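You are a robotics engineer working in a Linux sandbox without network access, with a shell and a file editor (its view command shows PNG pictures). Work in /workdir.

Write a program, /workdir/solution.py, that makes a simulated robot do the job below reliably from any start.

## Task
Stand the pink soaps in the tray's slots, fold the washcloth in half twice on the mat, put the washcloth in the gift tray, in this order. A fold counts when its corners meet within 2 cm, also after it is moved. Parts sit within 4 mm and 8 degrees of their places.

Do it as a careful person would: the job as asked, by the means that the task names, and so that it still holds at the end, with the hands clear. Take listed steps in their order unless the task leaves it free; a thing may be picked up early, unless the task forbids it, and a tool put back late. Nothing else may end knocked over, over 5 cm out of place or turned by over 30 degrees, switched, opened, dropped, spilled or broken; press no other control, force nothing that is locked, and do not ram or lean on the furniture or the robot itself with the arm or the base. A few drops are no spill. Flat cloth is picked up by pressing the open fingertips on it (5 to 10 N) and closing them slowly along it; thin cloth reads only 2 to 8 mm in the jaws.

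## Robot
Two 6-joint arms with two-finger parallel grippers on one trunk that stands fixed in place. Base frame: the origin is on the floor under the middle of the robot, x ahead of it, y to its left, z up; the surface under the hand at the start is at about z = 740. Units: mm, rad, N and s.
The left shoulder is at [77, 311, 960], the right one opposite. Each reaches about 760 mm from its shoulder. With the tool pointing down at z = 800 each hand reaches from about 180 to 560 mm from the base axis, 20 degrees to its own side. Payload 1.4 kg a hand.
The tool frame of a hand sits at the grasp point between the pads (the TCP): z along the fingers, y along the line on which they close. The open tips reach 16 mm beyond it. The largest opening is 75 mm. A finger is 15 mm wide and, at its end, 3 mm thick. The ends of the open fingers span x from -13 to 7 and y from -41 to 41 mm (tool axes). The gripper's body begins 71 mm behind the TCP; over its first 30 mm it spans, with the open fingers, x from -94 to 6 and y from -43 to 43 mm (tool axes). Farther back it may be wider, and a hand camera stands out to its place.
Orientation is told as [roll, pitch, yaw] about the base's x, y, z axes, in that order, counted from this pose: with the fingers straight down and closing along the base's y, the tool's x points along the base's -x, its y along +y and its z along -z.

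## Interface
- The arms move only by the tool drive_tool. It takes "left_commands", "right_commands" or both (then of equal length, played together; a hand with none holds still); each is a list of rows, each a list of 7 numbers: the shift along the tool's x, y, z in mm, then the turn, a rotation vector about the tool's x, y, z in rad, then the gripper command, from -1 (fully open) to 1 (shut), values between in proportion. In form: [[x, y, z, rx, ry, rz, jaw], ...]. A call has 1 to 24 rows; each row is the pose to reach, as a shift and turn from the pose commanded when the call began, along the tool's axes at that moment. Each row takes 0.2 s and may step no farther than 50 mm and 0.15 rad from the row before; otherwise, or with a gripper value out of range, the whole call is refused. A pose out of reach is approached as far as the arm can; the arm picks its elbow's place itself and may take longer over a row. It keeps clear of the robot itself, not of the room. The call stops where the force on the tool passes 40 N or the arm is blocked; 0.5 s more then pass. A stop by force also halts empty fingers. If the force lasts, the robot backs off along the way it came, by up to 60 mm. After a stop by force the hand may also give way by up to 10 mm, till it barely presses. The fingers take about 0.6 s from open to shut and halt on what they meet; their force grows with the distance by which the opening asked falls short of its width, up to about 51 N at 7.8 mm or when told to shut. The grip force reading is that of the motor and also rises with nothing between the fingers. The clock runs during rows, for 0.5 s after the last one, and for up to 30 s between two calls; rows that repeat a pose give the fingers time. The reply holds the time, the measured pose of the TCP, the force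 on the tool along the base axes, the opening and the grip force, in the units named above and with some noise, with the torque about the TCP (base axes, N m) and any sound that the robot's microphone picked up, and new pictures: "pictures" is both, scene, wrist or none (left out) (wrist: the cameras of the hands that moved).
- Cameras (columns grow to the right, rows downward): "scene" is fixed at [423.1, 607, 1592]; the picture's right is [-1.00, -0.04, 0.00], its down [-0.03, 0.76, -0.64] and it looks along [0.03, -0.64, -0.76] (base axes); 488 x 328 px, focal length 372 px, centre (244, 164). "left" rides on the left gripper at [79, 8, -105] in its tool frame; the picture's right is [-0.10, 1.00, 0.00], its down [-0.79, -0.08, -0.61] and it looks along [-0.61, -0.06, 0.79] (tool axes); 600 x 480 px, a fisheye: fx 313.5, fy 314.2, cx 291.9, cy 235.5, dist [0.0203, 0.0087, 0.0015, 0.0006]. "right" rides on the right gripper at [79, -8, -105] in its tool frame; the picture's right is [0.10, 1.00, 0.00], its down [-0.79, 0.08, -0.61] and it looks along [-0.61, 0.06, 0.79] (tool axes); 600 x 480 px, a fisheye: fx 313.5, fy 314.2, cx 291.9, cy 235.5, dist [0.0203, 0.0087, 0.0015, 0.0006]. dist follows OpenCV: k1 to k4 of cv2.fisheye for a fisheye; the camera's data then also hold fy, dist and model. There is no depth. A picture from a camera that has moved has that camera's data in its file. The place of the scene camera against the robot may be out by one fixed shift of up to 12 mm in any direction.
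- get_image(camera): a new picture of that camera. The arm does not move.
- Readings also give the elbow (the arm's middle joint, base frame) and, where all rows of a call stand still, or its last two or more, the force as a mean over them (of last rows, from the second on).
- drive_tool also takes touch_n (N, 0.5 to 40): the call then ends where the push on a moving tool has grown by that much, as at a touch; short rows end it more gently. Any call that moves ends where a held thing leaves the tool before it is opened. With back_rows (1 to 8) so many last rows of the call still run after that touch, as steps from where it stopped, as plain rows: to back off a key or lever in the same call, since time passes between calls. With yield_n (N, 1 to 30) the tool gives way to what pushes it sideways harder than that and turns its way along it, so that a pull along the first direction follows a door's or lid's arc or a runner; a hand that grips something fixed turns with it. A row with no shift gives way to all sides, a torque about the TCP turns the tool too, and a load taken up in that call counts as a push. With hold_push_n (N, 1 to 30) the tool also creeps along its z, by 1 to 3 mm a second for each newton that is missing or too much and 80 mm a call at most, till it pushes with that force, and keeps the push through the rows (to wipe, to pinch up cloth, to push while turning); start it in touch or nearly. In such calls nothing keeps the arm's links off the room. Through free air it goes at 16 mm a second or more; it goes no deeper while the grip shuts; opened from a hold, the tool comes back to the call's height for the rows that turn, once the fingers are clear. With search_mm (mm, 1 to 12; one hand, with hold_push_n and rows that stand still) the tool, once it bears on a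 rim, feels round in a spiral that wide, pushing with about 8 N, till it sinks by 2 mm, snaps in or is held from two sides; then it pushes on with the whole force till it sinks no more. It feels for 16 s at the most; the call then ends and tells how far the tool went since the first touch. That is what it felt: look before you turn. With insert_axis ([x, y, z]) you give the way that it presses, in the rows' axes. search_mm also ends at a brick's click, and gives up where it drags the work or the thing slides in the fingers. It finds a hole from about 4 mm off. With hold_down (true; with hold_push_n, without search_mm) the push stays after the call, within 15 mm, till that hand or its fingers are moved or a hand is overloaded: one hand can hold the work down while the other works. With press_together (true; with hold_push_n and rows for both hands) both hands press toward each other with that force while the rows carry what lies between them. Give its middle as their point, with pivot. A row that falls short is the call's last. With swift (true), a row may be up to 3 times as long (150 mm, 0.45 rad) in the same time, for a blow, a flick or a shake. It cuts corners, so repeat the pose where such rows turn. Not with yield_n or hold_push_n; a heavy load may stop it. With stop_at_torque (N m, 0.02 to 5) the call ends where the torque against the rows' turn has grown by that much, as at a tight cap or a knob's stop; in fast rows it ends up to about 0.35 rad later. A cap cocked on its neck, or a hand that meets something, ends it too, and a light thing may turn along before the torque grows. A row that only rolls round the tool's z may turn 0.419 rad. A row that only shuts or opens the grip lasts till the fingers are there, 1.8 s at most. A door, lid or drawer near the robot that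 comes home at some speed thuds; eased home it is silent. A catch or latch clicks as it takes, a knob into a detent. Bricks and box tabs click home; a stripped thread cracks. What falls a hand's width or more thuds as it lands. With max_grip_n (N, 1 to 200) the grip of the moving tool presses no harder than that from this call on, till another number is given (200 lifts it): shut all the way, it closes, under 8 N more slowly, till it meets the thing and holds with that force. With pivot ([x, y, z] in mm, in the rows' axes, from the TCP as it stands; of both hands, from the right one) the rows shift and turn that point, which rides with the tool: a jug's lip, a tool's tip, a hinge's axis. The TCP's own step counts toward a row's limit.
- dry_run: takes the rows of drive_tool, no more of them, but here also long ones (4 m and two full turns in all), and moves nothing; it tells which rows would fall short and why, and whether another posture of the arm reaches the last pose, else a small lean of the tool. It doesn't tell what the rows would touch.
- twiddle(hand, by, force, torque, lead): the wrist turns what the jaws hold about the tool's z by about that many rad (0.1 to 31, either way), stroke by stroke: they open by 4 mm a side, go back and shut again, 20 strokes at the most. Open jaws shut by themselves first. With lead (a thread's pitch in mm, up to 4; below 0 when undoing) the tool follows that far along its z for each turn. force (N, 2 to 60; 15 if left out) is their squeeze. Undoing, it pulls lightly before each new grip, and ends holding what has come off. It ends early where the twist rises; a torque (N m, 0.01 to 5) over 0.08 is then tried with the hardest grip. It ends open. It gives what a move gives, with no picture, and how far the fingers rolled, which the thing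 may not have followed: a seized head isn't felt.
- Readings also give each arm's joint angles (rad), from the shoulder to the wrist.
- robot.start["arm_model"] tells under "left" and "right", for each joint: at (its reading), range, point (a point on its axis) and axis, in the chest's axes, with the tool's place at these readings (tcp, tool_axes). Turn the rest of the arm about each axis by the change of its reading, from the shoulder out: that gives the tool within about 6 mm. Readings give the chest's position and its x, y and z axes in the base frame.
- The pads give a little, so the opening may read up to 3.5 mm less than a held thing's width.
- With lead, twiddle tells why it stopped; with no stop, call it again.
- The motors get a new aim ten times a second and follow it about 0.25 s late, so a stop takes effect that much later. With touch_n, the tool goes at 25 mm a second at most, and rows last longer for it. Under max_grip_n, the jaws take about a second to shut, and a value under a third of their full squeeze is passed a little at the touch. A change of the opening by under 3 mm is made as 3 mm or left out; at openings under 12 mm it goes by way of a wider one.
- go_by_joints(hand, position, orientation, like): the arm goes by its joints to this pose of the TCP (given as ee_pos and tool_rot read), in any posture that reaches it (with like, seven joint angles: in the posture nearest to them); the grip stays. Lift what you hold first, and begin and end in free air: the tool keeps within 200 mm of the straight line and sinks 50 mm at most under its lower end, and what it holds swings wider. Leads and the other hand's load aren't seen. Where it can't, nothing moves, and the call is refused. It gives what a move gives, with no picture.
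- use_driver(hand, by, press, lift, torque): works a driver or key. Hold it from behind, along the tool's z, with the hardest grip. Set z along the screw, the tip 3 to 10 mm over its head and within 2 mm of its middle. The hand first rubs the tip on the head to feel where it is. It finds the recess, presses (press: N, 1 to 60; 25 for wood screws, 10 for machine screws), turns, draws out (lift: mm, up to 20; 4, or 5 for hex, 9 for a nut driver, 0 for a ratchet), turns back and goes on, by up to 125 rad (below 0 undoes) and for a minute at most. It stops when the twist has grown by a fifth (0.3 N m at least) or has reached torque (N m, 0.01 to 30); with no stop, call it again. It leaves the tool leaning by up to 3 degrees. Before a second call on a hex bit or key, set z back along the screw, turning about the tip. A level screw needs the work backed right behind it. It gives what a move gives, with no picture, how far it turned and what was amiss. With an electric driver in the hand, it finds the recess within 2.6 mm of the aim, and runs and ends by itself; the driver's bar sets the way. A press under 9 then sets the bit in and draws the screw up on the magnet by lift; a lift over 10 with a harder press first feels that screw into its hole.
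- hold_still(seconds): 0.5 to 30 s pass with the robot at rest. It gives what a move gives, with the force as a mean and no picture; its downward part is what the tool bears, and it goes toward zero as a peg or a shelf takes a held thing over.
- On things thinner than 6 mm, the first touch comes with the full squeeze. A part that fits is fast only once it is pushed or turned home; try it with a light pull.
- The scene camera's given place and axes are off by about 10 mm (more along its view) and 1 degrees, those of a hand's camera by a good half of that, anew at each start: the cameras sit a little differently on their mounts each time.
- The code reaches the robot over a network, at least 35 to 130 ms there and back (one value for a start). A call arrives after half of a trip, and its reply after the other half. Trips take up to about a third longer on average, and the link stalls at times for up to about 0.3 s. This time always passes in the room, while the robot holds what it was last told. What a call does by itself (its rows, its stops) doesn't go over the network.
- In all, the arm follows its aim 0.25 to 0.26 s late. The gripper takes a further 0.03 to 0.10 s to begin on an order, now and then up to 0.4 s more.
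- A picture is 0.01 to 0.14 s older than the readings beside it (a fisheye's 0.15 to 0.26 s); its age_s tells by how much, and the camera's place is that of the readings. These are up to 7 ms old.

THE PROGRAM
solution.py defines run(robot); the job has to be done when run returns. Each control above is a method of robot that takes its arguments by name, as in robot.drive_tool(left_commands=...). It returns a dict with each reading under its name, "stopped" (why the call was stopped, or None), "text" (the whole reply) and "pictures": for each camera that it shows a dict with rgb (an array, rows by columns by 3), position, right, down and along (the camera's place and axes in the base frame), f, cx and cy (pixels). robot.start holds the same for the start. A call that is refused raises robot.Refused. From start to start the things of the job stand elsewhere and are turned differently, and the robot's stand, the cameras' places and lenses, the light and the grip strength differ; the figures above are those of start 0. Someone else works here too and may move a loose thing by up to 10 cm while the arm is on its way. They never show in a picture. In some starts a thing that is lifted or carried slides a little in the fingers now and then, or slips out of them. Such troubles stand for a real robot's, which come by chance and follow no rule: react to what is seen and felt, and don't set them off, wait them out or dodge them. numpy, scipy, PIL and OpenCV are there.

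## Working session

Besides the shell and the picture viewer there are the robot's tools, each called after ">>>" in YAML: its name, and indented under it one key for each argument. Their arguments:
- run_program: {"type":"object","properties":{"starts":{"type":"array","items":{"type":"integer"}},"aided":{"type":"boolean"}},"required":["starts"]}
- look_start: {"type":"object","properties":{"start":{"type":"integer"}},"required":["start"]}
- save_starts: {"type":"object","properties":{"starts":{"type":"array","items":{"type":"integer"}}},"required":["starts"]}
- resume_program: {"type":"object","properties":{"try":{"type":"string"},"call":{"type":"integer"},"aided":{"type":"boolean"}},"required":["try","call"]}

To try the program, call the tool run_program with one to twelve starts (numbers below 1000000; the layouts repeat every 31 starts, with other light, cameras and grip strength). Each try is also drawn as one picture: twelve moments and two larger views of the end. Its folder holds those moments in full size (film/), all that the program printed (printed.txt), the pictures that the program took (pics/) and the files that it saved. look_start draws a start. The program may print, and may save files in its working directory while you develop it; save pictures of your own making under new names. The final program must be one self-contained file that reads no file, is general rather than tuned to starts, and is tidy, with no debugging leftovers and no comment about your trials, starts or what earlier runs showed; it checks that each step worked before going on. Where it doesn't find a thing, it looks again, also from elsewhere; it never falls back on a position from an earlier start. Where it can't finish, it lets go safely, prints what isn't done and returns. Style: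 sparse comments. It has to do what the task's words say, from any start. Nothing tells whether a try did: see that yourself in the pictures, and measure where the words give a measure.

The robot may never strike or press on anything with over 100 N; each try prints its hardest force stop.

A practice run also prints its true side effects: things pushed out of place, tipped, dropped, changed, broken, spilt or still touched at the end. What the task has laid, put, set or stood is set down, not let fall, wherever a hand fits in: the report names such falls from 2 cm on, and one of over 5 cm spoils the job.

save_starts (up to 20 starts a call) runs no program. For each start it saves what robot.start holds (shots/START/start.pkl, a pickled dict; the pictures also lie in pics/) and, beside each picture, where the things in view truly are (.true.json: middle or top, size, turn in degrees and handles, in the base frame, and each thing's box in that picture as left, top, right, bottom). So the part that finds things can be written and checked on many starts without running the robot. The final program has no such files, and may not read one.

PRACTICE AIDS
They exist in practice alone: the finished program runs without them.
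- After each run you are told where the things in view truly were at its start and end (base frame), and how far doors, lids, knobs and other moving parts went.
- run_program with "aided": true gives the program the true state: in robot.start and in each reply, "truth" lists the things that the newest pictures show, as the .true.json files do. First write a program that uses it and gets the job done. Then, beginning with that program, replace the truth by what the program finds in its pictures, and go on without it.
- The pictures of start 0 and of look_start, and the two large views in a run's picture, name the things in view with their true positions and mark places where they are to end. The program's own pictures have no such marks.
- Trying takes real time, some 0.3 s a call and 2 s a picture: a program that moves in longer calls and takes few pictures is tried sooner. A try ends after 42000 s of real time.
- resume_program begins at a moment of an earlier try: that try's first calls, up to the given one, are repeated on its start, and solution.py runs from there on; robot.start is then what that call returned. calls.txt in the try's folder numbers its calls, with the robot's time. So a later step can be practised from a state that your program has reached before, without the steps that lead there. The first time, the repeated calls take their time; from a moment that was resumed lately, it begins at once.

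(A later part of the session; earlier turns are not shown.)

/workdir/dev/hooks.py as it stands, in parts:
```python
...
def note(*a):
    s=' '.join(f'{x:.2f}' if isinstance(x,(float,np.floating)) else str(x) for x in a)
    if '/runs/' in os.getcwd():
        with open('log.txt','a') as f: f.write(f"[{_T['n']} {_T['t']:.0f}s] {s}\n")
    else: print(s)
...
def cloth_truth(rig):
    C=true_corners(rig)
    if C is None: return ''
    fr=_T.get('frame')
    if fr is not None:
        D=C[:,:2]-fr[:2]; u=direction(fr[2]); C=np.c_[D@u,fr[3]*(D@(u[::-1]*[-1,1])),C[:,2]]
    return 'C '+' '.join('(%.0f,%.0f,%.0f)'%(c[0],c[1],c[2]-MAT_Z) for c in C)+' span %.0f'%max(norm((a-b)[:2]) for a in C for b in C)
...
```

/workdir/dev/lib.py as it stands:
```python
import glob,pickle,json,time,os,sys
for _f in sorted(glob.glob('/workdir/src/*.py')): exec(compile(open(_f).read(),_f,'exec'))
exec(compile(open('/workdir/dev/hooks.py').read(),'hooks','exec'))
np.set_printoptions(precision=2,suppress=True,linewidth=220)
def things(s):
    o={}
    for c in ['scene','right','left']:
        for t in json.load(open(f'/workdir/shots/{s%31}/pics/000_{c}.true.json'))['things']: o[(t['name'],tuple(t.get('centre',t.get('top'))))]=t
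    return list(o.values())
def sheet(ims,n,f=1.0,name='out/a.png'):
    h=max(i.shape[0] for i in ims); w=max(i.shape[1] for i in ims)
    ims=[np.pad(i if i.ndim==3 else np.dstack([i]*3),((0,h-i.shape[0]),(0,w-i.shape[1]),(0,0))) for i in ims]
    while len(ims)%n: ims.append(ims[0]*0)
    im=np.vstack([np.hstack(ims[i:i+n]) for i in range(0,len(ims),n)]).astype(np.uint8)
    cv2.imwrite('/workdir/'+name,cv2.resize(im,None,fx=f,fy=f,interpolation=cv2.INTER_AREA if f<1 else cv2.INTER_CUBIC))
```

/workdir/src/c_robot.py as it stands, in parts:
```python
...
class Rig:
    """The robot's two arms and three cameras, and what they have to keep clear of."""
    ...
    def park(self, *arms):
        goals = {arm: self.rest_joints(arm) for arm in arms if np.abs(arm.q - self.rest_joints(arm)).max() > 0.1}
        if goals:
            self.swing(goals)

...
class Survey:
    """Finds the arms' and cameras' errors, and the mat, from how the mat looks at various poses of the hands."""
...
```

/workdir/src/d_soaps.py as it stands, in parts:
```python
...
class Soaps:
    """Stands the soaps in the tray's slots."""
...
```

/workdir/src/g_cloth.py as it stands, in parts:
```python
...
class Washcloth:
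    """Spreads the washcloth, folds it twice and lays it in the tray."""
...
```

```bash
cd /workdir && cat src/g_cloth.py dev/hooks.py dev/build.py dev/lg.sh dev/mont.py
```

```text
# ---------------------------------------------------------------- the cloth

class Washcloth:
    """Spreads the washcloth, folds it twice and lays it in the tray."""

    def __init__(self, rig, soaps):
        self.rig, self.soaps = rig, soaps
        self.random = np.random.default_rng(0)
        self.folds, self.frame, self.stowed = 0, None, False
        self.last_held, self.spreads = np.full((1, 2), np.inf), 0

    def run(self):
        for _ in range(24):
            try:
                if self.advance():
                    return
            except Surprise as surprise:
                note('SURPRISE', surprise)  #dev
        raise Trouble("the washcloth could not be folded neatly")

    def advance(self):
        """Look at the cloth and do the next thing that it needs; True if it needs nothing more."""
        _T['frame'] = self.frame  #dev
        near = None if self.frame is None else self.frame[:2]
        outline = self.look(near, (190, 150, 105)[self.folds], (self.bed_z() if self.stowed else MAT_Z) + 3 + self.folds * LAYER / 2)
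        if self.folds == 2:
            frame, off = outline.folded_frame(self.frame, QUARTER, [0, 1])
            if self.stowed:
                return True
            if np.abs(off).max() < 25:
                self.stow(frame, outline)
                return False
        if self.folds == 1:
            frame, off = outline.folded_frame(self.frame, HALF, [0])
            if np.abs(off).max() < 25:
                self.fold_again(moved(frame, across=(off[1] - off[3]) / 2), outline)
                return False
        self.folds, self.stowed = 0, False
        flat = None if self.frame is None else outline.flat_frame(self.frame)
        plan = None if flat is None else self.plan_first_fold(*flat)
        if plan:
            _T['frame'] = plan[1][4:8]; note('FOLD 1', plan[1][8], cloth_truth(self.rig))  #dev
            self.handle(EDGE_GRIP, plan[2], outline)
            self.folds, self.frame = 1, moved(plan[1][:4], hand=plan[1][8])
        else:
            self.spread(outline)
        return False

    def spread(self, outline):
        """Lay the cloth out by two corners; where no two promise well, draw it out by one."""
        corners = [(place, inward, doubt + (norm(self.last_held - place).min() < 70)) for place, inward, doubt in outline.corners()
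                   if to_local(self.rig.mat, at_height(place, MAT_Z))[0] > BENCH_FRONT + 4]
        pairs = sorted(((a[2] + b[2], [a, b]) for a, b in itertools.combinations(corners, 2) if 110 < norm(a[0] - b[0]) < 295), key=lambda pair: pair[0])
        plans, (frames, costs) = [], self.flat_places()
        for doubt, pair in pairs[:5]:
            if doubt < 5 and not any(cost < doubt for cost, _ in plans):
                plan = self.plan_spreading(pair, outline, frames, costs - costs[0])
                plans += [(doubt + 0.3 * plan[0], plan)] if plan else []
        if plans:
            plan = min(plans, key=lambda plan: plan[0])[1]
        else:
            plan = next(filter(None, (self.plan_dragging(corner, outline, frames[0, :2], 200) for corner in sorted(corners, key=lambda corner: corner[2]))), None)
        if plan is None:
            raise Surprise("the washcloth has no corner that a hand can take")
        note('SPREAD' if plans else 'DRAG', [r[0, :2] for r in plan[2].values()])  #dev
        self.handle(CORNER_GRIP, plan[2], outline)
        self.frame, self.last_held = plan[1][:4], np.array([rows[-1, :2] for rows in plan[2].values()])

    def fold_again(self, half, outline):
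        plan = self.plan_second_fold(half)
        if plan is None:
            self.folds = 0
            raise Surprise("the folded washcloth is out of reach")
        _T['frame'] = half; note('FOLD 2', cloth_truth(self.rig))  #dev
        self.handle(END_GRIP, plan[2], outline, 40)
        self.folds, self.frame = 2, moved(half, across=-CLOTH_HALF / 2)

    def stow(self, quarter, outline):
        self.soaps.inspect_tray()
        plan = self.plan_into_tray(quarter)
        if plan is None:
            self.folds = 0
            raise Surprise("the folded washcloth can't be brought to the tray")
        _T['frame'] = quarter; note('STOW', cloth_truth(self.rig))  #dev
        self.handle(STACK_GRIP, plan[2], outline, 50)
        self.stowed, self.frame = True, plan[1]

    def things(self):
        tray = self.soaps.tray
        walls = [((x, 0), (3, TRAY_HALF[1])) for x in (-127, 59)] + [((0, y), (TRAY_HALF[0], 3)) for y in (-101, 101)] + [((93, 0), (37, TRAY_HALF[1]))]
        boxes = [Box(compose(tray, (np.array([*middle, TRAY_HEIGHT / 2]), np.eye(3))), [*half, TRAY_HEIGHT / 2]) for middle, half in walls]
        return boxes + self.soaps.heaps[1:] + [Box(slot_pose(tray, i), SOAP_HALF) for i in self.soaps.filled]

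    def look(self, near, radius, z):
        """The cloth's outline; it is sought within a radius of a place, then wherever it seems to be."""
        rig = self.rig
        for attempt in range(4):
            if near is None or attempt == 2:
                rig.park(*rig.arms)
                near = Outline([rig.scene_view()], rig.mat[0], z).centre
            arm = min(rig.arms, key=lambda arm: norm(near - arm_base(arm.side)[:2]) - 60 * (arm is rig.right))
            rig.park(rig.other(arm))
            views = rig.look(arm, at_height(near, z), 170 + radius, 3, radius)
            outline = Outline(views, near, z)
            keep_views('cloth', views, near, z, truth('washcloth'), rig.mat, self.soaps.tray)  #dev
            note('look', arm.name, outline.centre, int(outline.area), outline.whole, np.array([c[2] for c in outline.corners()][:5]), cloth_truth(rig))  #dev
            snap_outline(outline, views)  #dev
            if outline.whole:
                break
            near, radius = outline.centre, min(radius + 40, 220)
        return outline

    def places(self, half, elbow_room, reach):
        """Frames on and about the mat in which a rectangle has room; how cramped it is in each, and how far off the mat."""
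        rig, span = self.rig, np.arange(-reach, reach + 1, 20)
        x, y, turn = np.array(list(itertools.product(span, span, np.arange(24) * np.pi / 12))).T
        frames = np.c_[to_world(rig.mat, np.c_[x, y, 0 * x])[:, :2], turn + heading(rig.mat[1][:, 0]), np.ones(len(x))]
        x, y, _ = np.moveaxis(to_local(rig.mat, placed(frames, rim(half, 300, 0)[0])[..., :3]), -1, 0)
        off_mat = np.maximum(np.maximum(np.abs(x), np.abs(y)) - MAT_HALF, 0).max(-1)
        points = placed(frames, np.vstack([rim(half + elbow_room, 30, 0)[0], np.zeros(4)]), MAT_Z + 8)[..., :3]
        gaps = [thing.gap(points).min(-1) for thing in [tray_box(self.soaps.tray)] + self.soaps.heaps[1:]]
        room = np.min(gaps + [x.min(-1) - BENCH_FRONT + 5, y.min(-1) - BENCH_RIGHT], axis=0)
        return frames[room > 5], np.maximum(25 - room[room > 5], 0) / 12, off_mat[room > 5]

    def flat_places(self):
        """The best frames to lay the cloth out in for the first fold, and their costs."""
        frames, cramped, off_mat = self.places(FLAT, np.array([15, 20]), 160)
        frames, costs = cheapest(1200, frames, cramped + off_mat / 50)
        frames, costs = np.vstack([frames, moved(frames, hand=-1)]), np.tile(costs, 2)
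        return cheapest(300, frames, costs + joint_cost([first_fold(arm, frames, frames) for arm in self.rig.arms]))

    def plan_spreading(self, corners, outline, frames, costs):
        """Lay the cloth out by two corners in one of some frames."""
        def tasks(flat, order):
            pair = corners[::order]
            hand = np.sign(wrap(heading(outline.centre - pair[1][0]) - heading(pair[0][0] - pair[1][0])))
            return [spreading(arm, corner, flat, hand) for arm, corner in zip(self.rig.arms, pair)]

        options, totals = [], []
        for order in (1, -1):
            edge = heading(order * (corners[0][0] - corners[1][0]))
            swing = np.abs(wrap(edge - frames[:, 2] - frames[:, 3] * np.pi / 2))
            options.append(np.c_[frames, np.full(len(frames), order)])
            totals.append(costs + joint_cost(tasks(frames, order)) + np.where(swing < 2, 0.2 * swing, np.inf))
        return best_plan(self.rig, np.vstack(options), np.concatenate(totals), lambda o: tasks(o[:4], int(o[4])), self.things())

    def plan_dragging(self, corner, outline, goal, lift):
        """Draw the cloth by one corner till it lies about a goal."""
        frames, cramped, _ = self.places(np.array([150, 90]), 15, 160)
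        away = np.abs(wrap(frames[:, 2] - heading(corner[0] - outline.centre)))
        frames, costs = cheapest(300, frames, cramped + norm(frames[:, :2] - goal) / 40 + 0.6 * away + self.random.uniform(0, 0.5, len(frames)))
        options = np.vstack([np.c_[frames, np.full(len(frames), i)] for i in (0, 1)])
        costs = np.concatenate([costs + dragging(arm, corner, frames, lift).cost() for arm in self.rig.arms])
        return best_plan(self.rig, options, costs, lambda o: [dragging(self.rig.arms[int(o[4])], corner, o[:4], lift)], self.things())

    def beds(self, hand):
        """The frames in which the folded cloth fits into the tray."""
        tray = self.soaps.tray
        centre = to_world(tray, [BED_X, 0, 0])[:2]
        askew = np.tile([0, -0.12, 0.12], 4)
        turns = heading(tray[1][:, 0]) + np.repeat(np.arange(4), 3) * np.pi / 2 + askew
        return np.array([[*centre, turn, hand] for turn in turns]), 4 * np.abs(askew)

    def bed_z(self):
        return self.soaps.tray[0][2] + TRAY_FLOOR

    def finishing_costs(self, halves):
        """What it costs to make the second fold in these frames with each arm, and to put the cloth in the tray."""
        rig, costs = self.rig, np.zeros(len(halves))
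        for hand in (-1, 1):
            some = halves[:, 3] == hand
            if some.any():
                beds, askew = self.beds(hand)
                quarters = moved(halves[some], across=-CLOTH_HALF / 2)
                costs[some] = (into_tray(rig.right, quarters[:, None], beds, self.bed_z()).cost() + askew).min(-1)
        return np.array([costs + second_fold(arm, halves).cost() for arm in rig.arms])

    def plan_first_fold(self, middle, width):
        """The options are the frame to lay the cloth in, the one to take it in and the end to carry afterwards."""
        def tasks(half, flat, end):
            return [first_fold(arm, flat, half, width, end) for arm in self.rig.arms]

        frames, cramped, off_mat = self.places(HALF, np.array([10, 32]), 120)
        frames, costs = cheapest(900, frames, cramped + off_mat / 20 + norm(frames[:, :2] - middle[:2]) / 300)
        finish = {hand: self.finishing_costs(moved(frames, hand=hand)).min(0) for hand in (1, -1)}
        options, totals = [], []
        for turn, hand in itertools.product((0, np.pi), (1, -1)):
            flat, halves = moved(middle, turn=turn, hand=hand * middle[3]), moved(frames, hand=hand)
            swing = np.abs(wrap(halves[:, 2] - flat[2]))
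            cost = costs + joint_cost(tasks(halves, flat, 0)) + np.where(swing < 1, 0.5 * swing, np.inf)
            for end in (1, -1):
                options.append(np.c_[halves, np.tile([*flat, end], (len(halves), 1))])
                totals.append(cost + finish[hand * end])
        return best_plan(self.rig, np.vstack(options), np.concatenate(totals), lambda o: tasks(o[:4], o[4:8], o[8]), self.things())

    def plan_second_fold(self, half):
        return best_plan(self.rig, self.rig.arms, self.finishing_costs(half[None]).ravel(), lambda arm: [second_fold(arm, half)], self.things())

    def plan_into_tray(self, quarter):
        arm = self.rig.right
        beds, askew = self.beds(quarter[3])
        costs = into_tray(arm, quarter, beds, self.bed_z()).cost() + askew
        return best_plan(self.rig, beds, costs, lambda bed: [into_tray(arm, quarter, bed, self.bed_z())], self.things())

    def take(self, grip, routes, outline):
        """Press the open fingers on the cloth at the start of their routes and shut them."""
        rig, arms = self.rig, list(routes)
        offsets = {arm: np.zeros(3) for arm in arms}

        def poses(width, height=0.0):
            return {arm: shifted(fingers_at(grip.opened(routes[arm][0], width)), offsets[arm] + height * UP) for arm in arms}

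        rig.park(*[arm for arm in rig.arms if arm not in routes])
        rig.swing({arm: arm.joints(pose) for arm, pose in poses(grip.opening, 70).items()}, {arm: grip.opening for arm in arms})
        if outline and not all(outline.agrees_with(rig.view(arm)) for arm in arms):
            raise Surprise("the washcloth is no longer where it was")
        for attempt in range(3):
            rig.settle(poses(grip.opening, 10 + LAYER * grip.layers), grip.tolerance)
            rig.follow({arm: [pose] for arm, pose in poses(grip.opening, 2).items()}, 12)
            low = {arm: arm.tip for arm in arms}  #dev
            rig.stay(arms, 2, pushes={arm: -grip.force * UP for arm in arms}, max_grip_n=200)
            slides = {arm: at_height(arm.tip - to_world(pose, FINGERTIP) + offsets[arm], 0) for arm, pose in poses(grip.opening).items()}
            note('pressed', *[(slides[arm][:2], (arm.tip - low[arm]), arm.force[2]) for arm in arms])  #dev
            if attempt == 2 or max(map(norm, slides.values())) < grip.tolerance:
                break
            rig.follow({arm: [pose] for arm, pose in poses(grip.opening, 8 + LAYER * grip.layers).items()}, 12, pushes={arm: np.zeros(3) for arm in arms})
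            offsets = {arm: offsets[arm] - (0.9, 0.6)[attempt] * slides[arm] for arm in arms}
        widths = [*np.linspace(grip.opening, 14, 4)[1:], 0, 0]
        if not rig.play({arm: [arm.joints(poses(width)[arm], arm.way[0]) for width in widths] for arm in arms}, {arm: widths for arm in arms}):
            rig.stay(arms, 3, {arm: [0] * 3 for arm in arms}, {arm: -0.5 * grip.force * UP for arm in arms})
        note('shut', *[(arm.width, arm.tip - poses(0)[arm][0] + offsets[arm] - arm.pose[1] @ FINGERTIP) for arm in arms], cloth_truth(rig))  #dev
        if min(arm.width for arm in arms) < 1.8:
            self.let_go(arms, grip.opening)
            raise Surprise("the fingers missed the washcloth")

    def lead(self, routes, step=20.0):
        """Follow the routes to their ends, whether or not the cloth keeps up."""
        rig = self.rig
        rig.stay(list(routes), 1, pushes={arm: np.zeros(3) for arm in routes})
        ahead = {arm: in_between(rows, 3)[1:] for arm, rows in routes.items()}
        for _ in range(4):
            if rig.follow({arm: zip(*fingers_at(rows)) for arm, rows in ahead.items()}, step):
                break
            reached = np.argmin(sum(norm(rows[:, :3] - arm.tip) for arm, rows in ahead.items()))
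            ahead = {arm: rows[min(reached + 1, len(rows) - 1):] for arm, rows in ahead.items()}
        note('led', *[(arm.width, arm.tip - routes[arm][-1, :3]) for arm in routes], cloth_truth(rig))  #dev

    def let_go(self, arms, opening):
        rig = self.rig
        rig.stay(arms, 3, {arm: [opening] * 3 for arm in arms}, {arm: np.zeros(3) for arm in arms})
        rig.follow({arm: [shifted(arm.target, 70 * UP)] for arm in arms})

    def handle(self, grip, routes, outline, opening=45):
        self.take(grip, routes, outline)
        self.lead(routes)
        self.let_go(list(routes), opening)


import pickle, os, time
np.set_printoptions(precision=2,suppress=True,linewidth=220)
_T={'t':0.0,'n':0,'k':0}
def note(*a):
    s=' '.join(f'{x:.2f}' if isinstance(x,(float,np.floating)) else str(x) for x in a)
    if '/runs/' in os.getcwd():
        with open('log.txt','a') as f: f.write(f"[{_T['n']} {_T['t']:.0f}s] {s}\n")
    else: print(s)
def keep(name,obj):
    if '/runs/' in os.getcwd():
        _T['k']+=1
        with open(f"k{_T['k']:03d}_{name}.pkl",'wb') as f: pickle.dump(obj,f)
def bgr(view): return np.clip(view.rgb[:,:,::-1]*190/view.level,0,255).astype(np.uint8)
def show_fit(fit,k=2,crop=False):
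    out=[]
    for v in dict.fromkeys(m[0] for m in fit.marks):
        im=cv2.resize(bgr(v),None,fx=k,fy=k,interpolation=cv2.INTER_CUBIC)
        for m in fit.marks:
            if m[0] is not v: continue
            for a,b,f in zip(*m[1:]):
                if np.abs(a).max()>2000: continue
                cv2.circle(im,tuple(np.int32((a*k+(k-1)/2)*8)),7,(0,255,0) if f else (255,80,0),-1,cv2.LINE_AA,3)
                if f: cv2.circle(im,tuple(np.int32((b*k+(k-1)/2)*8)),5,(0,0,255),-1,cv2.LINE_AA,3)
        if crop:
            P=np.vstack([m[1] for m in fit.marks if m[0] is v]); c=np.int32((P.min(0)+P.max(0))/2*k); r=int(crop*k)
            c=np.clip(c,0,im.shape[1::-1]); im=np.pad(im,((r,r),(r,r),(0,0)))[c[1]:c[1]+2*r,c[0]:c[0]+2*r]
        out.append(im)
    return out
def snap(name,im):
    if '/runs/' in os.getcwd():
        _T['k']+=1; cv2.imwrite(f"d{_T['k']:03d}_{name}.jpg",im,[cv2.IMWRITE_JPEG_QUALITY,88])
def calibrated(robot):
    rig=Rig(robot); key='/workdir/ck/cal_%s.pkl'%('_'.join('%.1f'%v for v in rig.scene_pose[0]))
    if os.path.exists(key):
        d=pickle.load(open(key,'rb'))
        for a in rig.arms: a.__dict__.update(d[a.name])
        rig.scene_pose,rig.scene_white,mat=d['scene']; rig.mat=mat
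        for a in rig.arms:
            if robot.start[a.name+'_gripper_force']>15: a.jaw=0
        if robot.start['time_s']<1: rig.stay(rig.arms,2,{a:75 for a in rig.arms}); rig.park(*rig.arms)
    else:
        Survey(rig).run(); mat=rig.mat
        d={a.name:{k:getattr(a,k) for k in ('errors','white','hidden','tips','mounts')} for a in rig.arms}; d['scene']=(rig.scene_pose,rig.scene_white,mat)
        pickle.dump(d,open(key,'wb'))
    return rig,mat
def truth(name,key=None):
    return [t for t in (_T.get('truth') or []) if t['name']==name and (key is None or key in t)]
def shot(rig,tag,cams=('scene','left','right')):
    ims=[]
    for c in cams[::-1]:
        im=rig.picture(c)['rgb'][:,:,::-1]
        if c=='scene': im=cv2.resize(im[40:,90:400],None,fx=480/288,fy=480/288,interpolation=cv2.INTER_CUBIC)[:480]
        else: im=im[:400,60:540]; im=np.pad(im,((0,80),(0,0),(0,0)))
        ims.append(np.clip(im*(200/np.percentile(im,90)),0,255).astype(np.uint8))
    im=np.ascontiguousarray(np.hstack(ims[::-1])); cv2.putText(im,tag,(5,20),0,0.7,(0,0,255),2); snap(tag,im)
    t=truth('washcloth')
    note(tag,*[(a.name[0],np.round(a.pose[0]).astype(int).tolist(),round(a.width,1),np.round(a.force).astype(int).tolist()) for a in rig.arms],*([np.int32(t[0]['own_corners']).tolist(),t[0].get('lies_open'),t[0].get('top_z')] if t else []))
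def snap_fit(tag,fit,crop=False,k=2):
    if _T.get('fits'):
        ims=show_fit(fit,k,crop); h=max(i.shape[0] for i in ims); im=np.hstack([np.pad(i,((0,h-i.shape[0]),(0,0),(0,0))) for i in ims])
        cv2.putText(im,'%s %d/%d'%(tag,fit.support,fit.in_sight),(5,20),0,0.6,(0,0,255),2); snap(tag,im); _T.setdefault('ims',[]).append(im)
def keep_views(tag,views,*more): keep(tag,([v.source for v in views],*more))
def show_pose(p): return np.r_[p[0],np.degrees(heading(p[1][:,0]))]
def diff(a,b): return np.r_[to_local(b,a[0]),np.degrees(rotvec(b[1].T@a[1]))]
_MATS=[[x,y,0] for x in (388,438,488) for y in (-90,-40,10)]+[[423,-338,0],[387,-303,0]]
def true_corners(rig,fresh=True):
    if not _T.get('truth'): return None
    if fresh: rig.picture('scene')
    t=truth('washcloth')
    if not t: return None
    off=at_height(rig.mat[0]-min(_MATS,key=lambda p:norm(p-at_height(rig.mat[0],0))),0)
    return np.array(t[0]['own_corners'])+off
def cloth_truth(rig):
    C=true_corners(rig)
    if C is None: return ''
    fr=_T.get('frame')
    if fr is not None:
        D=C[:,:2]-fr[:2]; u=direction(fr[2]); C=np.c_[D@u,fr[3]*(D@(u[::-1]*[-1,1])),C[:,2]]
    return 'C '+' '.join('(%.0f,%.0f,%.0f)'%(c[0],c[1],c[2]-MAT_Z) for c in C)+' span %.0f'%max(norm((a-b)[:2]) for a in C for b in C)
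def outline_picture(o,views):
    pts=o.grid.points(o.z); ims=[]
    for v in views:
        im=np.ascontiguousarray(v.look_up(bgr(v),pts))
        cv2.polylines(im,[np.int32((o.contour-o.grid.origin)/o.grid.step)[:,::-1]],True,(255,0,0),1)
        for p,h,d in o.corners():
            a=np.int32((p-o.grid.origin)/o.grid.step)[::-1]; cv2.circle(im,tuple(map(int,a)),4,(0,0,255),1)
        im=np.ascontiguousarray(im[::-1,::-1])
        for p,h,d in o.corners():
            a=np.array(o.grid.shape)[::-1]-np.int32((p-o.grid.origin)/o.grid.step)[::-1]; cv2.putText(im,'%.1f'%d,(int(a[0])+5,int(a[1])),0,0.5,(0,0,255),1)
        ims.append(im[66:-66,66:-66])
    return np.hstack(ims)
def snap_outline(o,views): snap('outline',outline_picture(o,views))
def resumed(robot):
    rig,mat=calibrated(robot); soaps=Soaps(rig); key='/workdir/ck/tray_%s.pkl'%('_'.join('%.1f'%v for v in rig.scene_pose[0]))
    if os.path.exists(key): soaps.tray,soaps.filled,soaps.heaps=pickle.load(open(key,'rb'))
    else:
        import json,re
        S=int(re.search(r'start(\d+)',os.getcwd()).group(1))%31
        t=[x for c in ('scene','right','left') for x in json.load(open(f'/workdir/shots/{S}/pics/000_{c}.true.json'))['things'] if x['name']=='gift tray' and 'centre' in x][0]
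        turn=[v for k,v in t.items() if 'turn' in k or 'yaw' in k][0]
        soaps.tray=(np.array(t.get('centre',t.get('top')),float),rot_z(np.radians(turn))); soaps.filled=[0,1,2,3]
        soaps.take_stock(); pickle.dump((soaps.tray,soaps.filled,[h.__dict__|{'grid':h.grid.__dict__} for h in soaps.heaps]),open(key,'wb'))
    for i,h in enumerate(soaps.heaps):
        if isinstance(h,dict):
            g=Grid.__new__(Grid); g.__dict__.update(h['grid']); soaps.heaps[i]=Heap(g,h['mask'],h['top'])
    return rig,Washcloth(rig,soaps)
import sys,glob,re
mode=sys.argv[1] if len(sys.argv)>1 else 'dev'
parts=[open(f).read() for f in sorted(glob.glob('/workdir/src/*.py'))]
src=''.join(parts)
if mode=='final':
    src='\n'.join(l for l in src.split('\n') if not l.rstrip().endswith('#dev')).rstrip()+'\n'
else:
    src+='\n'+open('/workdir/dev/hooks.py').read()
    if mode!='dev': src+='\n'+open(mode).read()
compile(src,'solution.py','exec'); open('/workdir/solution.py','w').write(src)
#!/bin/bash
# compact log of a run
cut -c1-${2:-200} /workdir/runs/$1/log.txt | grep -v "settle\|slot cover\|  soap " | sed 's/np.float32//g; s/array//g; s/  */ /g; s/(\[ */[/g; s/ *\])/]/g'
import sys,glob,cv2,numpy as np
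# mont.py rundir-glob pattern ncols scale
fs=sorted(glob.glob(f'/workdir/runs/{sys.argv[1]}/{sys.argv[2]}')); n=int(sys.argv[3]); f=float(sys.argv[4])
if len(sys.argv)>5: fs=eval('fs['+sys.argv[5]+']')
ims=[cv2.imread(x) for x in fs]
h=max(i.shape[0] for i in ims); w=max(i.shape[1] for i in ims)
ims=[np.pad(i,((0,h-i.shape[0]),(0,w-i.shape[1]),(0,0))) for i in ims]
while len(ims)%n: ims.append(ims[0]*0)
im=np.vstack([np.hstack(ims[i:i+n]) for i in range(0,len(ims),n)])
cv2.imwrite('/workdir/out/a.png',cv2.resize(im,None,fx=f,fy=f,interpolation=cv2.INTER_AREA)); print(len(fs),im.shape)
```

```bash
cd /workdir && cat > src/h_main.py <<'EOF'
# ---------------------------------------------------------------- the job

def run(robot):
    rig = Rig(robot)
    soaps = Soaps(rig)
    cloth = Washcloth(rig, soaps)
    try:
        Survey(rig).run()
        soaps.run()
        note('SOAPS DONE')  #dev
        cloth.run()
        note('CLOTH DONE', cloth_truth(rig))  #dev
        rig.park(*rig.arms)
        print("Done.")
    except (Trouble, robot.Refused) as trouble:
        note('TROUBLE', trouble)  #dev
        print("Not done:", trouble)
EOF
python3 dev/build.py dev && cat dev/off.py dev/t26.py && time python3 dev/t26.py 0 8 21 -v 2>&1 | cut -c1-220 | tail -30; nproc
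```

```text
exec(open('/workdir/dev/lib.py').read())
class Rb:
    def __init__(s,S): s.start=pickle.load(open(f'/workdir/shots/{S}/start.pkl','rb'))
    def get_image(s,camera): return {'stopped':None,'text':'','pictures':s.start['pictures']}
def setup(S):
    rig=Rig(Rb(S)); T=things(S)
    mat=[t for t in T if t['name']=='mat'][0]; tray=[t for t in T if t['name']=='gift tray' and 'centre' in t][0]
    c=np.array(mat['top'],float); yaw=heading(c)+wrap(np.radians(mat['yaw'])-heading(c),np.pi/2)
    rig.mat=(at_height(c,MAT_Z),rot_z(yaw))
    soaps=Soaps(rig); soaps.tray=(at_height(tray['centre'],TABLE_Z),rot_z(np.radians(tray['yaw']))); soaps.filled=[0,1,2,3]
    bar=[t for t in T if 'banded' in t['name']]
    soaps.heaps=[None]+[Box((np.array(b['centre'],float),rot_z(np.radians(b['yaw']))),np.array(b['size'])/2) for b in bar[:1]]
    for a in rig.arms: a.q=a.goal=rig.rest_joints(a)
    cloth=[t for t in T if t['name']=='washcloth'][0]
    return rig,Washcloth(rig,soaps),cloth,T
exec(open('/workdir/dev/off.py').read())
V='-v' in sys.argv
if not V: note=lambda *a:None
for S in map(int,[a for a in sys.argv[1:] if a!='-v']):
    rig,w,cloth,T=setup(S); t=time.time()
    C=np.array(cloth['own_corners'])[:,:2]; mid=np.array(cloth.get('centre',cloth.get('top')))[:2]
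    corners=[(C[i],heading(mid-C[i]),0) for i in (3,2)]; O=type('O',(),{'centre':mid})
    def loc(f): return np.r_[to_local(rig.mat,at_height(f,0))[:2],np.degrees(wrap(f[2]-heading(rig.mat[1][:,0]))),f[3]].round().astype(int).tolist()
    fr,co=w.flat_places(); out=[S,'best',loc(fr[0]),round(co[0],1)]
    p=w.plan_spreading(corners,O,fr,co)
    if not p:
        p=w.plan_dragging(corners[0],O,fr[0,:2],200); out+=['DRAG',p and loc(p[1])]; flat=fr[0]
    else: flat=p[1][:4]; out+=['spread',loc(flat),round(p[0],1)]
    p=w.plan_first_fold(flat,270); out+=['f1',p and (loc(p[1]),int(p[1][8]),round(float(p[0]),1))]
    if p:
        half=moved(p[1][:4],hand=p[1][8]); p=w.plan_second_fold(half); out+=['f2',p and (p[1].name[0],round(float(p[0]),1))]
        p=w.plan_into_tray(moved(half,across=-CLOTH_HALF/2)); out+=['tray',p and round(p[0],1)]
    print(*out,'%.0fs'%(time.time()-t))
  plan [448.   0.   0.   1.   1.] cost 5.34 2.48 [('left', [[-32.0, 10.0], [15.0, 40.0]]), ('right', [[117.0, 10.0], [75.0, 30.0]])]
  plan [428.  20.   0.   1. 448.   0.   0.   1.   1.] cost 1.98 0.06 [('left', [[-90.0, 10.0], [-90.0, 10.0]]), ('right', [[90.0, 10.0], [90.0, 10.0]])]
  plan left cost 0.06 0.03 [('left', [[0.0, 10.0], [0.0, 10.0]])]
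  plan [ 499.74 -288.93   -0.21    1.  ] cost 0.03 0.03 [('right', [[-0.0, 10.0], [-12.0, 10.0]])]
0 best [-20, 60, 0, 1] 0.8 spread [-40, 40, 0, 1] 5.3 f1 ([-60, 60, 0, 1], 1, 2.0) f2 ('l', 0.1) tray 0.0 2s
  plan [ 443.57 -246.43    0.79    1.      1.  ] cost 0.42 0.17 [('right', [[-39.0, 10.0], [-45.0, 30.0]])]
  plan [ 415.28 -274.72    0.26    1.    443.57 -246.43    0.52    1.     -1.  ] cost 0.63 0.32 [('left', [[-60.0, 30.0], [-75.0, 30.0]]), ('right', [[-60.0, 10.0], [-75.0, 10.0]])]
  plan right cost 0.00 0.00 [('right', [[15.0, 0.0], [15.0, 0.0]])]
  plan [ 279.74 -536.82   -1.2    -1.  ] cost 0.00 0.00 [('right', [[15.0, 0.0], [-69.0, 0.0]])]
8 best [0, 80, 75, 1] 2.2 DRAG [0, 80, 90, 1] f1 ([0, 40, 60, 1], -1, 0.6) f2 ('r', 0.0) tray 0.0 5s
  plan [ 493.71 -295.57    0.79    1.      1.  ] cost 0.75 0.30 [('right', [[-48.0, 20.0], [-15.0, 30.0]])]
  plan [ 451.28 -309.72    0.26    1.    493.71 -295.57    0.52    1.     -1.  ] cost 1.61 0.61 [('left', [[-60.0, 40.0], [-75.0, 40.0]]), ('right', [[-60.0, 20.0], [-75.0, 20.0]])]
  plan right cost 0.00 0.00 [('right', [[15.0, 0.0], [15.0, 0.0]])]
  plan [ 298.27 -559.33    0.14   -1.  ] cost 0.00 0.00 [('right', [[15.0, 0.0], [8.0, 0.0]])]
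21 best [20, 80, 75, 1] 3.6 DRAG [20, 80, 90, 1] f1 ([0, 40, 60, 1], -1, 1.6) f2 ('r', 0.0) tray 0.0 4s
2
real	0m11.555s
user	0m11.067s
sys	0m0.612s
```

>>> run_program:
  starts: [1,2,3,5]
  aided: true

```text
start 1: the program ran to its end; ended at 174 s after 97 calls; force stops 0; side effects: gift soap1 is still touched; picture: runs/039_start1/film.png
truly, at the start (base frame, mm): gift tray middle [568.0, -210.0, 756.0], turned 105.0 degrees; guest soap middle [261.0, 250.0, 767.0], turned -158.0 degrees; guest soap middle [550.0, 205.0, 767.0], turned 149.0 degrees; guest soap middle [629.0, 141.0, 767.0], turned -44.0 degrees; guest soap middle [397.0, 220.0, 767.0], turned -118.0 degrees; washcloth middle [341.0, 23.0, 760.0], its own corners [[354.0, 25.0, 745.0], [429.0, -59.0, 745.0], [221.0, 30.0, 745.0], [346.0, 162.0, 746.0]], 40% lying open; mat top [388.0, 10.0, 742.0], turned -90.0 degrees; gift tray top [577.0, -243.0, 746.0], turned 105.0 degrees; brown mailer right front ear middle [270.0, 483.0, 741.0], turned to -0.0 degrees (shut 90.0, open 0.0); brown mailer right outer wall middle [347.0, 474.0, 741.0], turned to -0.0 degrees (shut 90.0, open 0.0); brown mailer right wall top middle [347.0, 443.0, 741.0], turned to -0.0 degrees (shut 90.0, open 0.0); brown mailer right inner wall middle [347.0, 413.0, 741.0], turned to -0.0 degrees (shut 90.0, open 0.0); brown mailer front wall middle [269.0, 590.0, 741.0], turned to 0.0 degrees (shut 90.0, open 0.0); brown mailer middle [347.0, 590.0, 741.0], turned -90.0 degrees; banded soap bar middle [348.0, 320.0, 755.0], turned -4.0 degrees; brown mailer right back ear middle [425.0, 483.0, 741.0], turned to 0.0 degrees (shut 90.0, open 0.0)
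truly, at the end (base frame, mm): gift tray middle [569.0, -209.0, 757.0], turned 106.0 degrees; guest soap middle [616.0, -98.0, 773.0], turned 104.0 degrees; guest soap middle [570.0, -110.0, 835.0], turned 105.0 degrees; guest soap middle [629.0, 141.0, 767.0], turned -44.0 degrees; guest soap middle [397.0, 220.0, 767.0], turned -118.0 degrees; washcloth middle [341.0, 23.0, 760.0], its own corners [[354.0, 25.0, 745.0], [429.0, -59.0, 745.0], [221.0, 30.0, 745.0], [346.0, 162.0, 746.0]], 40% lying open; mat top [388.0, 10.0, 742.0], turned -90.0 degrees; gift tray top [578.0, -242.0, 747.0], turned 106.0 degrees
truly, parts that move: brown mailer right front ear turns from 90 (shut) to 0 (open) degrees: -0 at the start, -0 to -0 on the way, -0 at the end; brown mailer right outer wall turns from 90 (shut) to 0 (open) degrees: -0 at the start, -0 to -0 on the way, -0 at the end; brown mailer right wall top turns from 90 (shut) to 0 (open) degrees: -0 at the start, -0 to -0 on the way, -0 at the end; brown mailer right inner wall turns from 90 (shut) to 0 (open) degrees: -0 at the start, -0 to -0 on the way, -0 at the end; brown mailer front wall turns from 90 (shut) to 0 (open) degrees: 0 at the start, 0 to 0 on the way, 0 at the end; brown mailer right back ear turns from 90 (shut) to 0 (open) degrees: 0 at the start, 0 to 0 on the way, 0 at the end; brown mailer right lid wing turns from 90 (shut) to 0 (open) degrees: 0 at the start, 0 to 0 on the way, 0 at the end; brown mailer back wall turns from 90 (shut) to 0 (open) degrees: -0 at the start, -0 to -0 on the way, -0 at the end
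Not done: row 4 steps farther than a row can; nothing moved

start 2: the program ran to its end; ended at 570 s after 309 calls; force stops 0; side effects: none; picture: runs/039_start2/film.png
truly, at the start (base frame, mm): gift tray middle [484.0, -313.0, 756.0], turned -12.0 degrees; guest soap middle [293.0, 177.0, 767.0], turned -174.0 degrees; guest soap middle [415.0, 161.0, 767.0], turned -81.0 degrees; guest soap middle [294.0, 248.0, 767.0], turned -110.0 degrees; guest soap middle [509.0, 208.0, 767.0], turned 148.0 degrees; washcloth middle [391.0, -27.0, 760.0], its own corners [[404.0, -25.0, 745.0], [479.0, -109.0, 745.0], [271.0, -20.0, 745.0], [396.0, 112.0, 746.0]], 40% lying open; mat top [438.0, -40.0, 742.0], turned -90.0 degrees; gift tray top [451.0, -306.0, 746.0], turned -12.0 degrees; banded soap bar middle [398.0, 270.0, 755.0], turned -4.0 degrees; brown mailer right inner wall middle [397.0, 363.0, 741.0], turned to -0.0 degrees (shut 90.0, open 0.0); brown mailer right wall top middle [397.0, 393.0, 741.0], turned to -0.0 degrees (shut 90.0, open 0.0); brown mailer right front ear middle [320.0, 433.0, 741.0], turned to -0.0 degrees (shut 90.0, open 0.0); brown mailer right outer wall middle [397.0, 424.0, 741.0], turned to -0.0 degrees (shut 90.0, open 0.0); brown mailer right back ear middle [475.0, 433.0, 741.0], turned to 0.0 degrees (shut 90.0, open 0.0)
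truly, at the end (base frame, mm): gift tray middle [483.0, -312.0, 756.0], turned -12.0 degrees; guest soap middle [559.0, -404.0, 772.0], turned 168.0 degrees; guest soap middle [579.0, -307.0, 773.0], turned 168.0 degrees; guest soap middle [589.0, -259.0, 774.0], turned 168.0 degrees; guest soap middle [569.0, -356.0, 773.0], turned -12.0 degrees; washcloth middle [459.0, -304.0, 759.0], its own corners [[383.0, -356.0, 761.0], [398.0, -367.0, 754.0], [384.0, -354.0, 749.0], [399.0, -355.0, 776.0]], 26% lying open; mat top [438.0, -40.0, 742.0], turned -90.0 degrees; gift tray top [449.0, -305.0, 746.0], turned -12.0 degrees; brown mailer right front ear middle [320.0, 433.0, 741.0], turned to -0.0 degrees (shut 90.0, open 0.0); brown mailer right wall top middle [397.0, 393.0, 741.0], turned to -0.0 degrees (shut 90.0, open 0.0); brown mailer right outer wall middle [397.0, 424.0, 741.0], turned to -0.0 degrees (shut 90.0, open 0.0); brown mailer right inner wall middle [397.0, 363.0, 741.0], turned to -0.0 degrees (shut 90.0, open 0.0); brown mailer front wall middle [319.0, 540.0, 741.0], turned to 0.0 degrees (shut 90.0, open 0.0); banded soap bar middle [398.0, 270.0, 755.0], turned -4.0 degrees; brown mailer middle [397.0, 540.0, 741.0], turned -90.0 degrees; brown mailer right back ear middle [475.0, 433.0, 741.0], turned to 0.0 degrees (shut 90.0, open 0.0)
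truly, parts that move: brown mailer right inner wall turns from 90 (shut) to 0 (open) degrees: -0 at the start, -0 to -0 on the way, -0 at the end; brown mailer right wall top turns from 90 (shut) to 0 (open) degrees: -0 at the start, -0 to -0 on the way, -0 at the end; brown mailer right front ear turns from 90 (shut) to 0 (open) degrees: -0 at the start, -0 to -0 on the way, -0 at the end; brown mailer right outer wall turns from 90 (shut) to 0 (open) degrees: -0 at the start, -0 to -0 on the way, -0 at the end; brown mailer right back ear turns from 90 (shut) to 0 (open) degrees: 0 at the start, 0 to 0 on the way, 0 at the end; brown mailer front wall turns from 90 (shut) to 0 (open) degrees: 0 at the start, 0 to 0 on the way, 0 at the end; brown mailer right lid wing turns from 90 (shut) to 0 (open) degrees: 0 at the start, 0 to 0 on the way, 0 at the end; brown mailer back wall turns from 90 (shut) to 0 (open) degrees: -0 at the start, -0 to -0 on the way, -0 at the end
Done.

start 3: the program ran to its end; ended at 921 s after 470 calls; force stops 0; side effects: order soap was pushed out of place; picture: runs/039_start3/film.png
truly, at the start (base frame, mm): gift tray middle [546.0, -293.0, 756.0], turned 122.0 degrees; guest soap middle [399.0, 190.0, 767.0], turned -114.0 degrees; guest soap middle [522.0, 168.0, 767.0], turned 6.0 degrees; guest soap middle [677.0, 191.0, 767.0], turned -10.0 degrees; guest soap middle [602.0, 160.0, 767.0], turned 48.0 degrees; washcloth middle [441.0, -27.0, 760.0], its own corners [[454.0, -25.0, 745.0], [529.0, -109.0, 745.0], [321.0, -20.0, 745.0], [446.0, 112.0, 746.0]], 40% lying open; mat top [488.0, -40.0, 742.0], turned -90.0 degrees; gift tray top [564.0, -321.0, 746.0], turned 122.0 degrees; brown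 mailer right front ear middle [369.0, 433.0, 741.0], turned to -0.0 degrees (shut 90.0, open 0.0); brown mailer front wall middle [368.0, 540.0, 741.0], turned to 0.0 degrees (shut 90.0, open 0.0); brown mailer right outer wall middle [447.0, 424.0, 741.0], turned to -0.0 degrees (shut 90.0, open 0.0); brown mailer right wall top middle [447.0, 393.0, 741.0], turned to -0.0 degrees (shut 90.0, open 0.0); brown mailer middle [447.0, 540.0, 741.0], turned -90.0 degrees; brown mailer right inner wall middle [447.0, 363.0, 741.0], turned to -0.0 degrees (shut 90.0, open 0.0); brown mailer left front ear middle [369.0, 647.0, 741.0], turned to -0.0 degrees (shut 90.0, open 0.0); banded soap bar middle [448.0, 270.0, 755.0], turned -4.0 degrees
truly, at the end (base frame, mm): gift tray middle [546.0, -293.0, 756.0], turned 122.0 degrees; guest soap middle [559.0, -174.0, 774.0], turned 122.0 degrees; guest soap middle [538.0, 170.0, 752.0], turned 5.0 degrees; guest soap middle [475.0, -227.0, 774.0], turned -58.0 degrees; guest soap middle [517.0, -200.0, 774.0], turned -58.0 degrees; washcloth middle [441.0, -27.0, 760.0], its own corners [[454.0, -25.0, 745.0], [529.0, -109.0, 745.0], [321.0, -20.0, 745.0], [446.0, 112.0, 746.0]], 40% lying open; mat top [488.0, -40.0, 742.0], turned -90.0 degrees; gift tray top [564.0, -321.0, 746.0], turned 122.0 degrees; banded soap bar middle [489.0, 222.0, 755.0], turned 1.0 degrees; brown mailer right inner wall middle [447.0, 363.0, 741.0], turned to -0.0 degrees (shut 90.0, open 0.0); brown mailer right wall top middle [447.0, 393.0, 741.0], turned to -0.0 degrees (shut 90.0, open 0.0); brown mailer right back ear middle [525.0, 433.0, 741.0], turned to 0.0 degrees (shut 90.0, open 0.0); brown mailer right outer wall middle [447.0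, 424.0, 741.0], turned to -0.0 degrees (shut 90.0, open 0.0); brown mailer right lid wing middle [604.0, 443.0, 741.0], turned to 0.0 degrees (shut 90.0, open 0.0); brown mailer right front ear middle [369.0, 433.0, 741.0], turned to -0.0 degrees (shut 90.0, open 0.0); brown mailer back wall middle [526.0, 540.0, 741.0], turned to -0.0 degrees (shut 90.0, open 0.0)
truly, parts that move: brown mailer right front ear turns from 90 (shut) to 0 (open) degrees: -0 at the start, -0 to -0 on the way, -0 at the end; brown mailer front wall turns from 90 (shut) to 0 (open) degrees: 0 at the start, 0 to 0 on the way, 0 at the end; brown mailer right outer wall turns from 90 (shut) to 0 (open) degrees: -0 at the start, -0 to -0 on the way, -0 at the end; brown mailer right wall top turns from 90 (shut) to 0 (open) degrees: -0 at the start, -0 to -0 on the way, -0 at the end; brown mailer right inner wall turns from 90 (shut) to 0 (open) degrees: -0 at the start, -0 to -0 on the way, -0 at the end; brown mailer left front ear turns from 90 (shut) to 0 (open) degrees: -0 at the start, -0 to -0 on the way, -0 at the end; brown mailer right back ear turns from 90 (shut) to 0 (open) degrees: 0 at the start, 0 to 0 on the way, 0 at the end; brown mailer right lid wing turns from 90 (shut) to 0 (open) degrees: 0 at the start, 0 to 0 on the way, 0 at the end
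Not done: the fingers met something on the way to a soap

start 5: the program ran to its end; ended at 615 s after 342 calls; force stops 0; side effects: none; picture: runs/039_start5/film.png
truly, at the start (base frame, mm): gift tray middle [495.0, -287.0, 756.0], turned -80.0 degrees; guest soap middle [343.0, 256.0, 767.0], turned -88.0 degrees; guest soap middle [411.0, 240.0, 767.0], turned -92.0 degrees; guest soap middle [487.0, 257.0, 767.0], turned -4.0 degrees; guest soap middle [579.0, 298.0, 767.0], turned -169.0 degrees; washcloth middle [422.0, 40.0, 760.0], its own corners [[472.0, 52.0, 745.0], [494.0, -48.0, 745.0], [294.0, 36.0, 742.0], [412.0, 183.0, 746.0]], 41% lying open; mat top [488.0, 10.0, 742.0], turned -90.0 degrees; gift tray top [489.0, -254.0, 746.0], turned -80.0 degrees; brown mailer right front ear middle [370.0, 483.0, 741.0], turned to -0.0 degrees (shut 90.0, open 0.0); brown mailer front wall middle [369.0, 590.0, 741.0], turned to 0.0 degrees (shut 90.0, open 0.0); brown mailer right outer wall middle [447.0, 474.0, 741.0], turned to -0.0 degrees (shut 90.0, open 0.0); brown mailer right wall top middle [447.0, 443.0, 741.0], turned to -0.0 degrees (shut 90.0, open 0.0); brown mailer right inner wall middle [447.0, 413.0, 741.0], turned to -0.0 degrees (shut 90.0, open 0.0); brown mailer middle [447.0, 590.0, 741.0], turned -90.0 degrees; banded soap bar middle [448.0, 320.0, 755.0], turned -4.0 degrees; brown mailer left front ear middle [370.0, 697.0, 741.0], turned to -0.0 degrees (shut 90.0, open 0.0)
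truly, at the end (base frame, mm): gift tray middle [494.0, -287.0, 756.0], turned -80.0 degrees; guest soap middle [583.0, -363.0, 785.0], turned 100.0 degrees; guest soap middle [485.0, -384.0, 772.0], turned 100.0 degrees; guest soap middle [534.0, -374.0, 772.0], turned 99.0 degrees; guest soap middle [435.0, -392.0, 772.0], turned 99.0 degrees; washcloth middle [496.0, -245.0, 760.0], its own corners [[412.0, -201.0, 757.0], [427.0, -199.0, 756.0], [427.0, -190.0, 750.0], [423.0, -191.0, 767.0]], 26% lying open; mat top [488.0, 10.0, 742.0], turned -90.0 degrees; gift tray top [488.0, -253.0, 746.0], turned -80.0 degrees; banded soap bar middle [448.0, 320.0, 755.0], turned -4.0 degrees; brown mailer right inner wall middle [447.0, 413.0, 741.0], turned to -0.0 degrees (shut 90.0, open 0.0); brown mailer right wall top middle [447.0, 443.0, 741.0], turned to -0.0 degrees (shut 90.0, open 0.0); brown mailer right outer wall middle [447.0, 474.0, 741.0], turned to -0.0 degrees (shut 90.0, open 0.0); brown mailer middle [447.0, 590.0, 741.0], turned -90.0 degrees; brown mailer right back ear middle [525.0, 482.0, 741.0], turned to 0.0 degrees (shut 90.0, open 0.0); brown mailer back wall middle [526.0, 590.0, 741.0], turned to -0.0 degrees (shut 90.0, open 0.0)
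truly, parts that move: brown mailer right front ear turns from 90 (shut) to 0 (open) degrees: -0 at the start, -0 to -0 on the way, -0 at the end; brown mailer front wall turns from 90 (shut) to 0 (open) degrees: 0 at the start, 0 to 0 on the way, 0 at the end; brown mailer right outer wall turns from 90 (shut) to 0 (open) degrees: -0 at the start, -0 to -0 on the way, -0 at the end; brown mailer right wall top turns from 90 (shut) to 0 (open) degrees: -0 at the start, -0 to -0 on the way, -0 at the end; brown mailer right inner wall turns from 90 (shut) to 0 (open) degrees: -0 at the start, -0 to -0 on the way, -0 at the end; brown mailer left front ear turns from 90 (shut) to 0 (open) degrees: -0 at the start, -0 to -0 on the way, -0 at the end; brown mailer right back ear turns from 90 (shut) to 0 (open) degrees: 0 at the start, 0 to 0 on the way, 0 at the end; brown mailer right lid wing turns from 90 (shut) to 0 (open) degrees: 0 at the start, 0 to 0 on the way, 0 at the end
Done.
```

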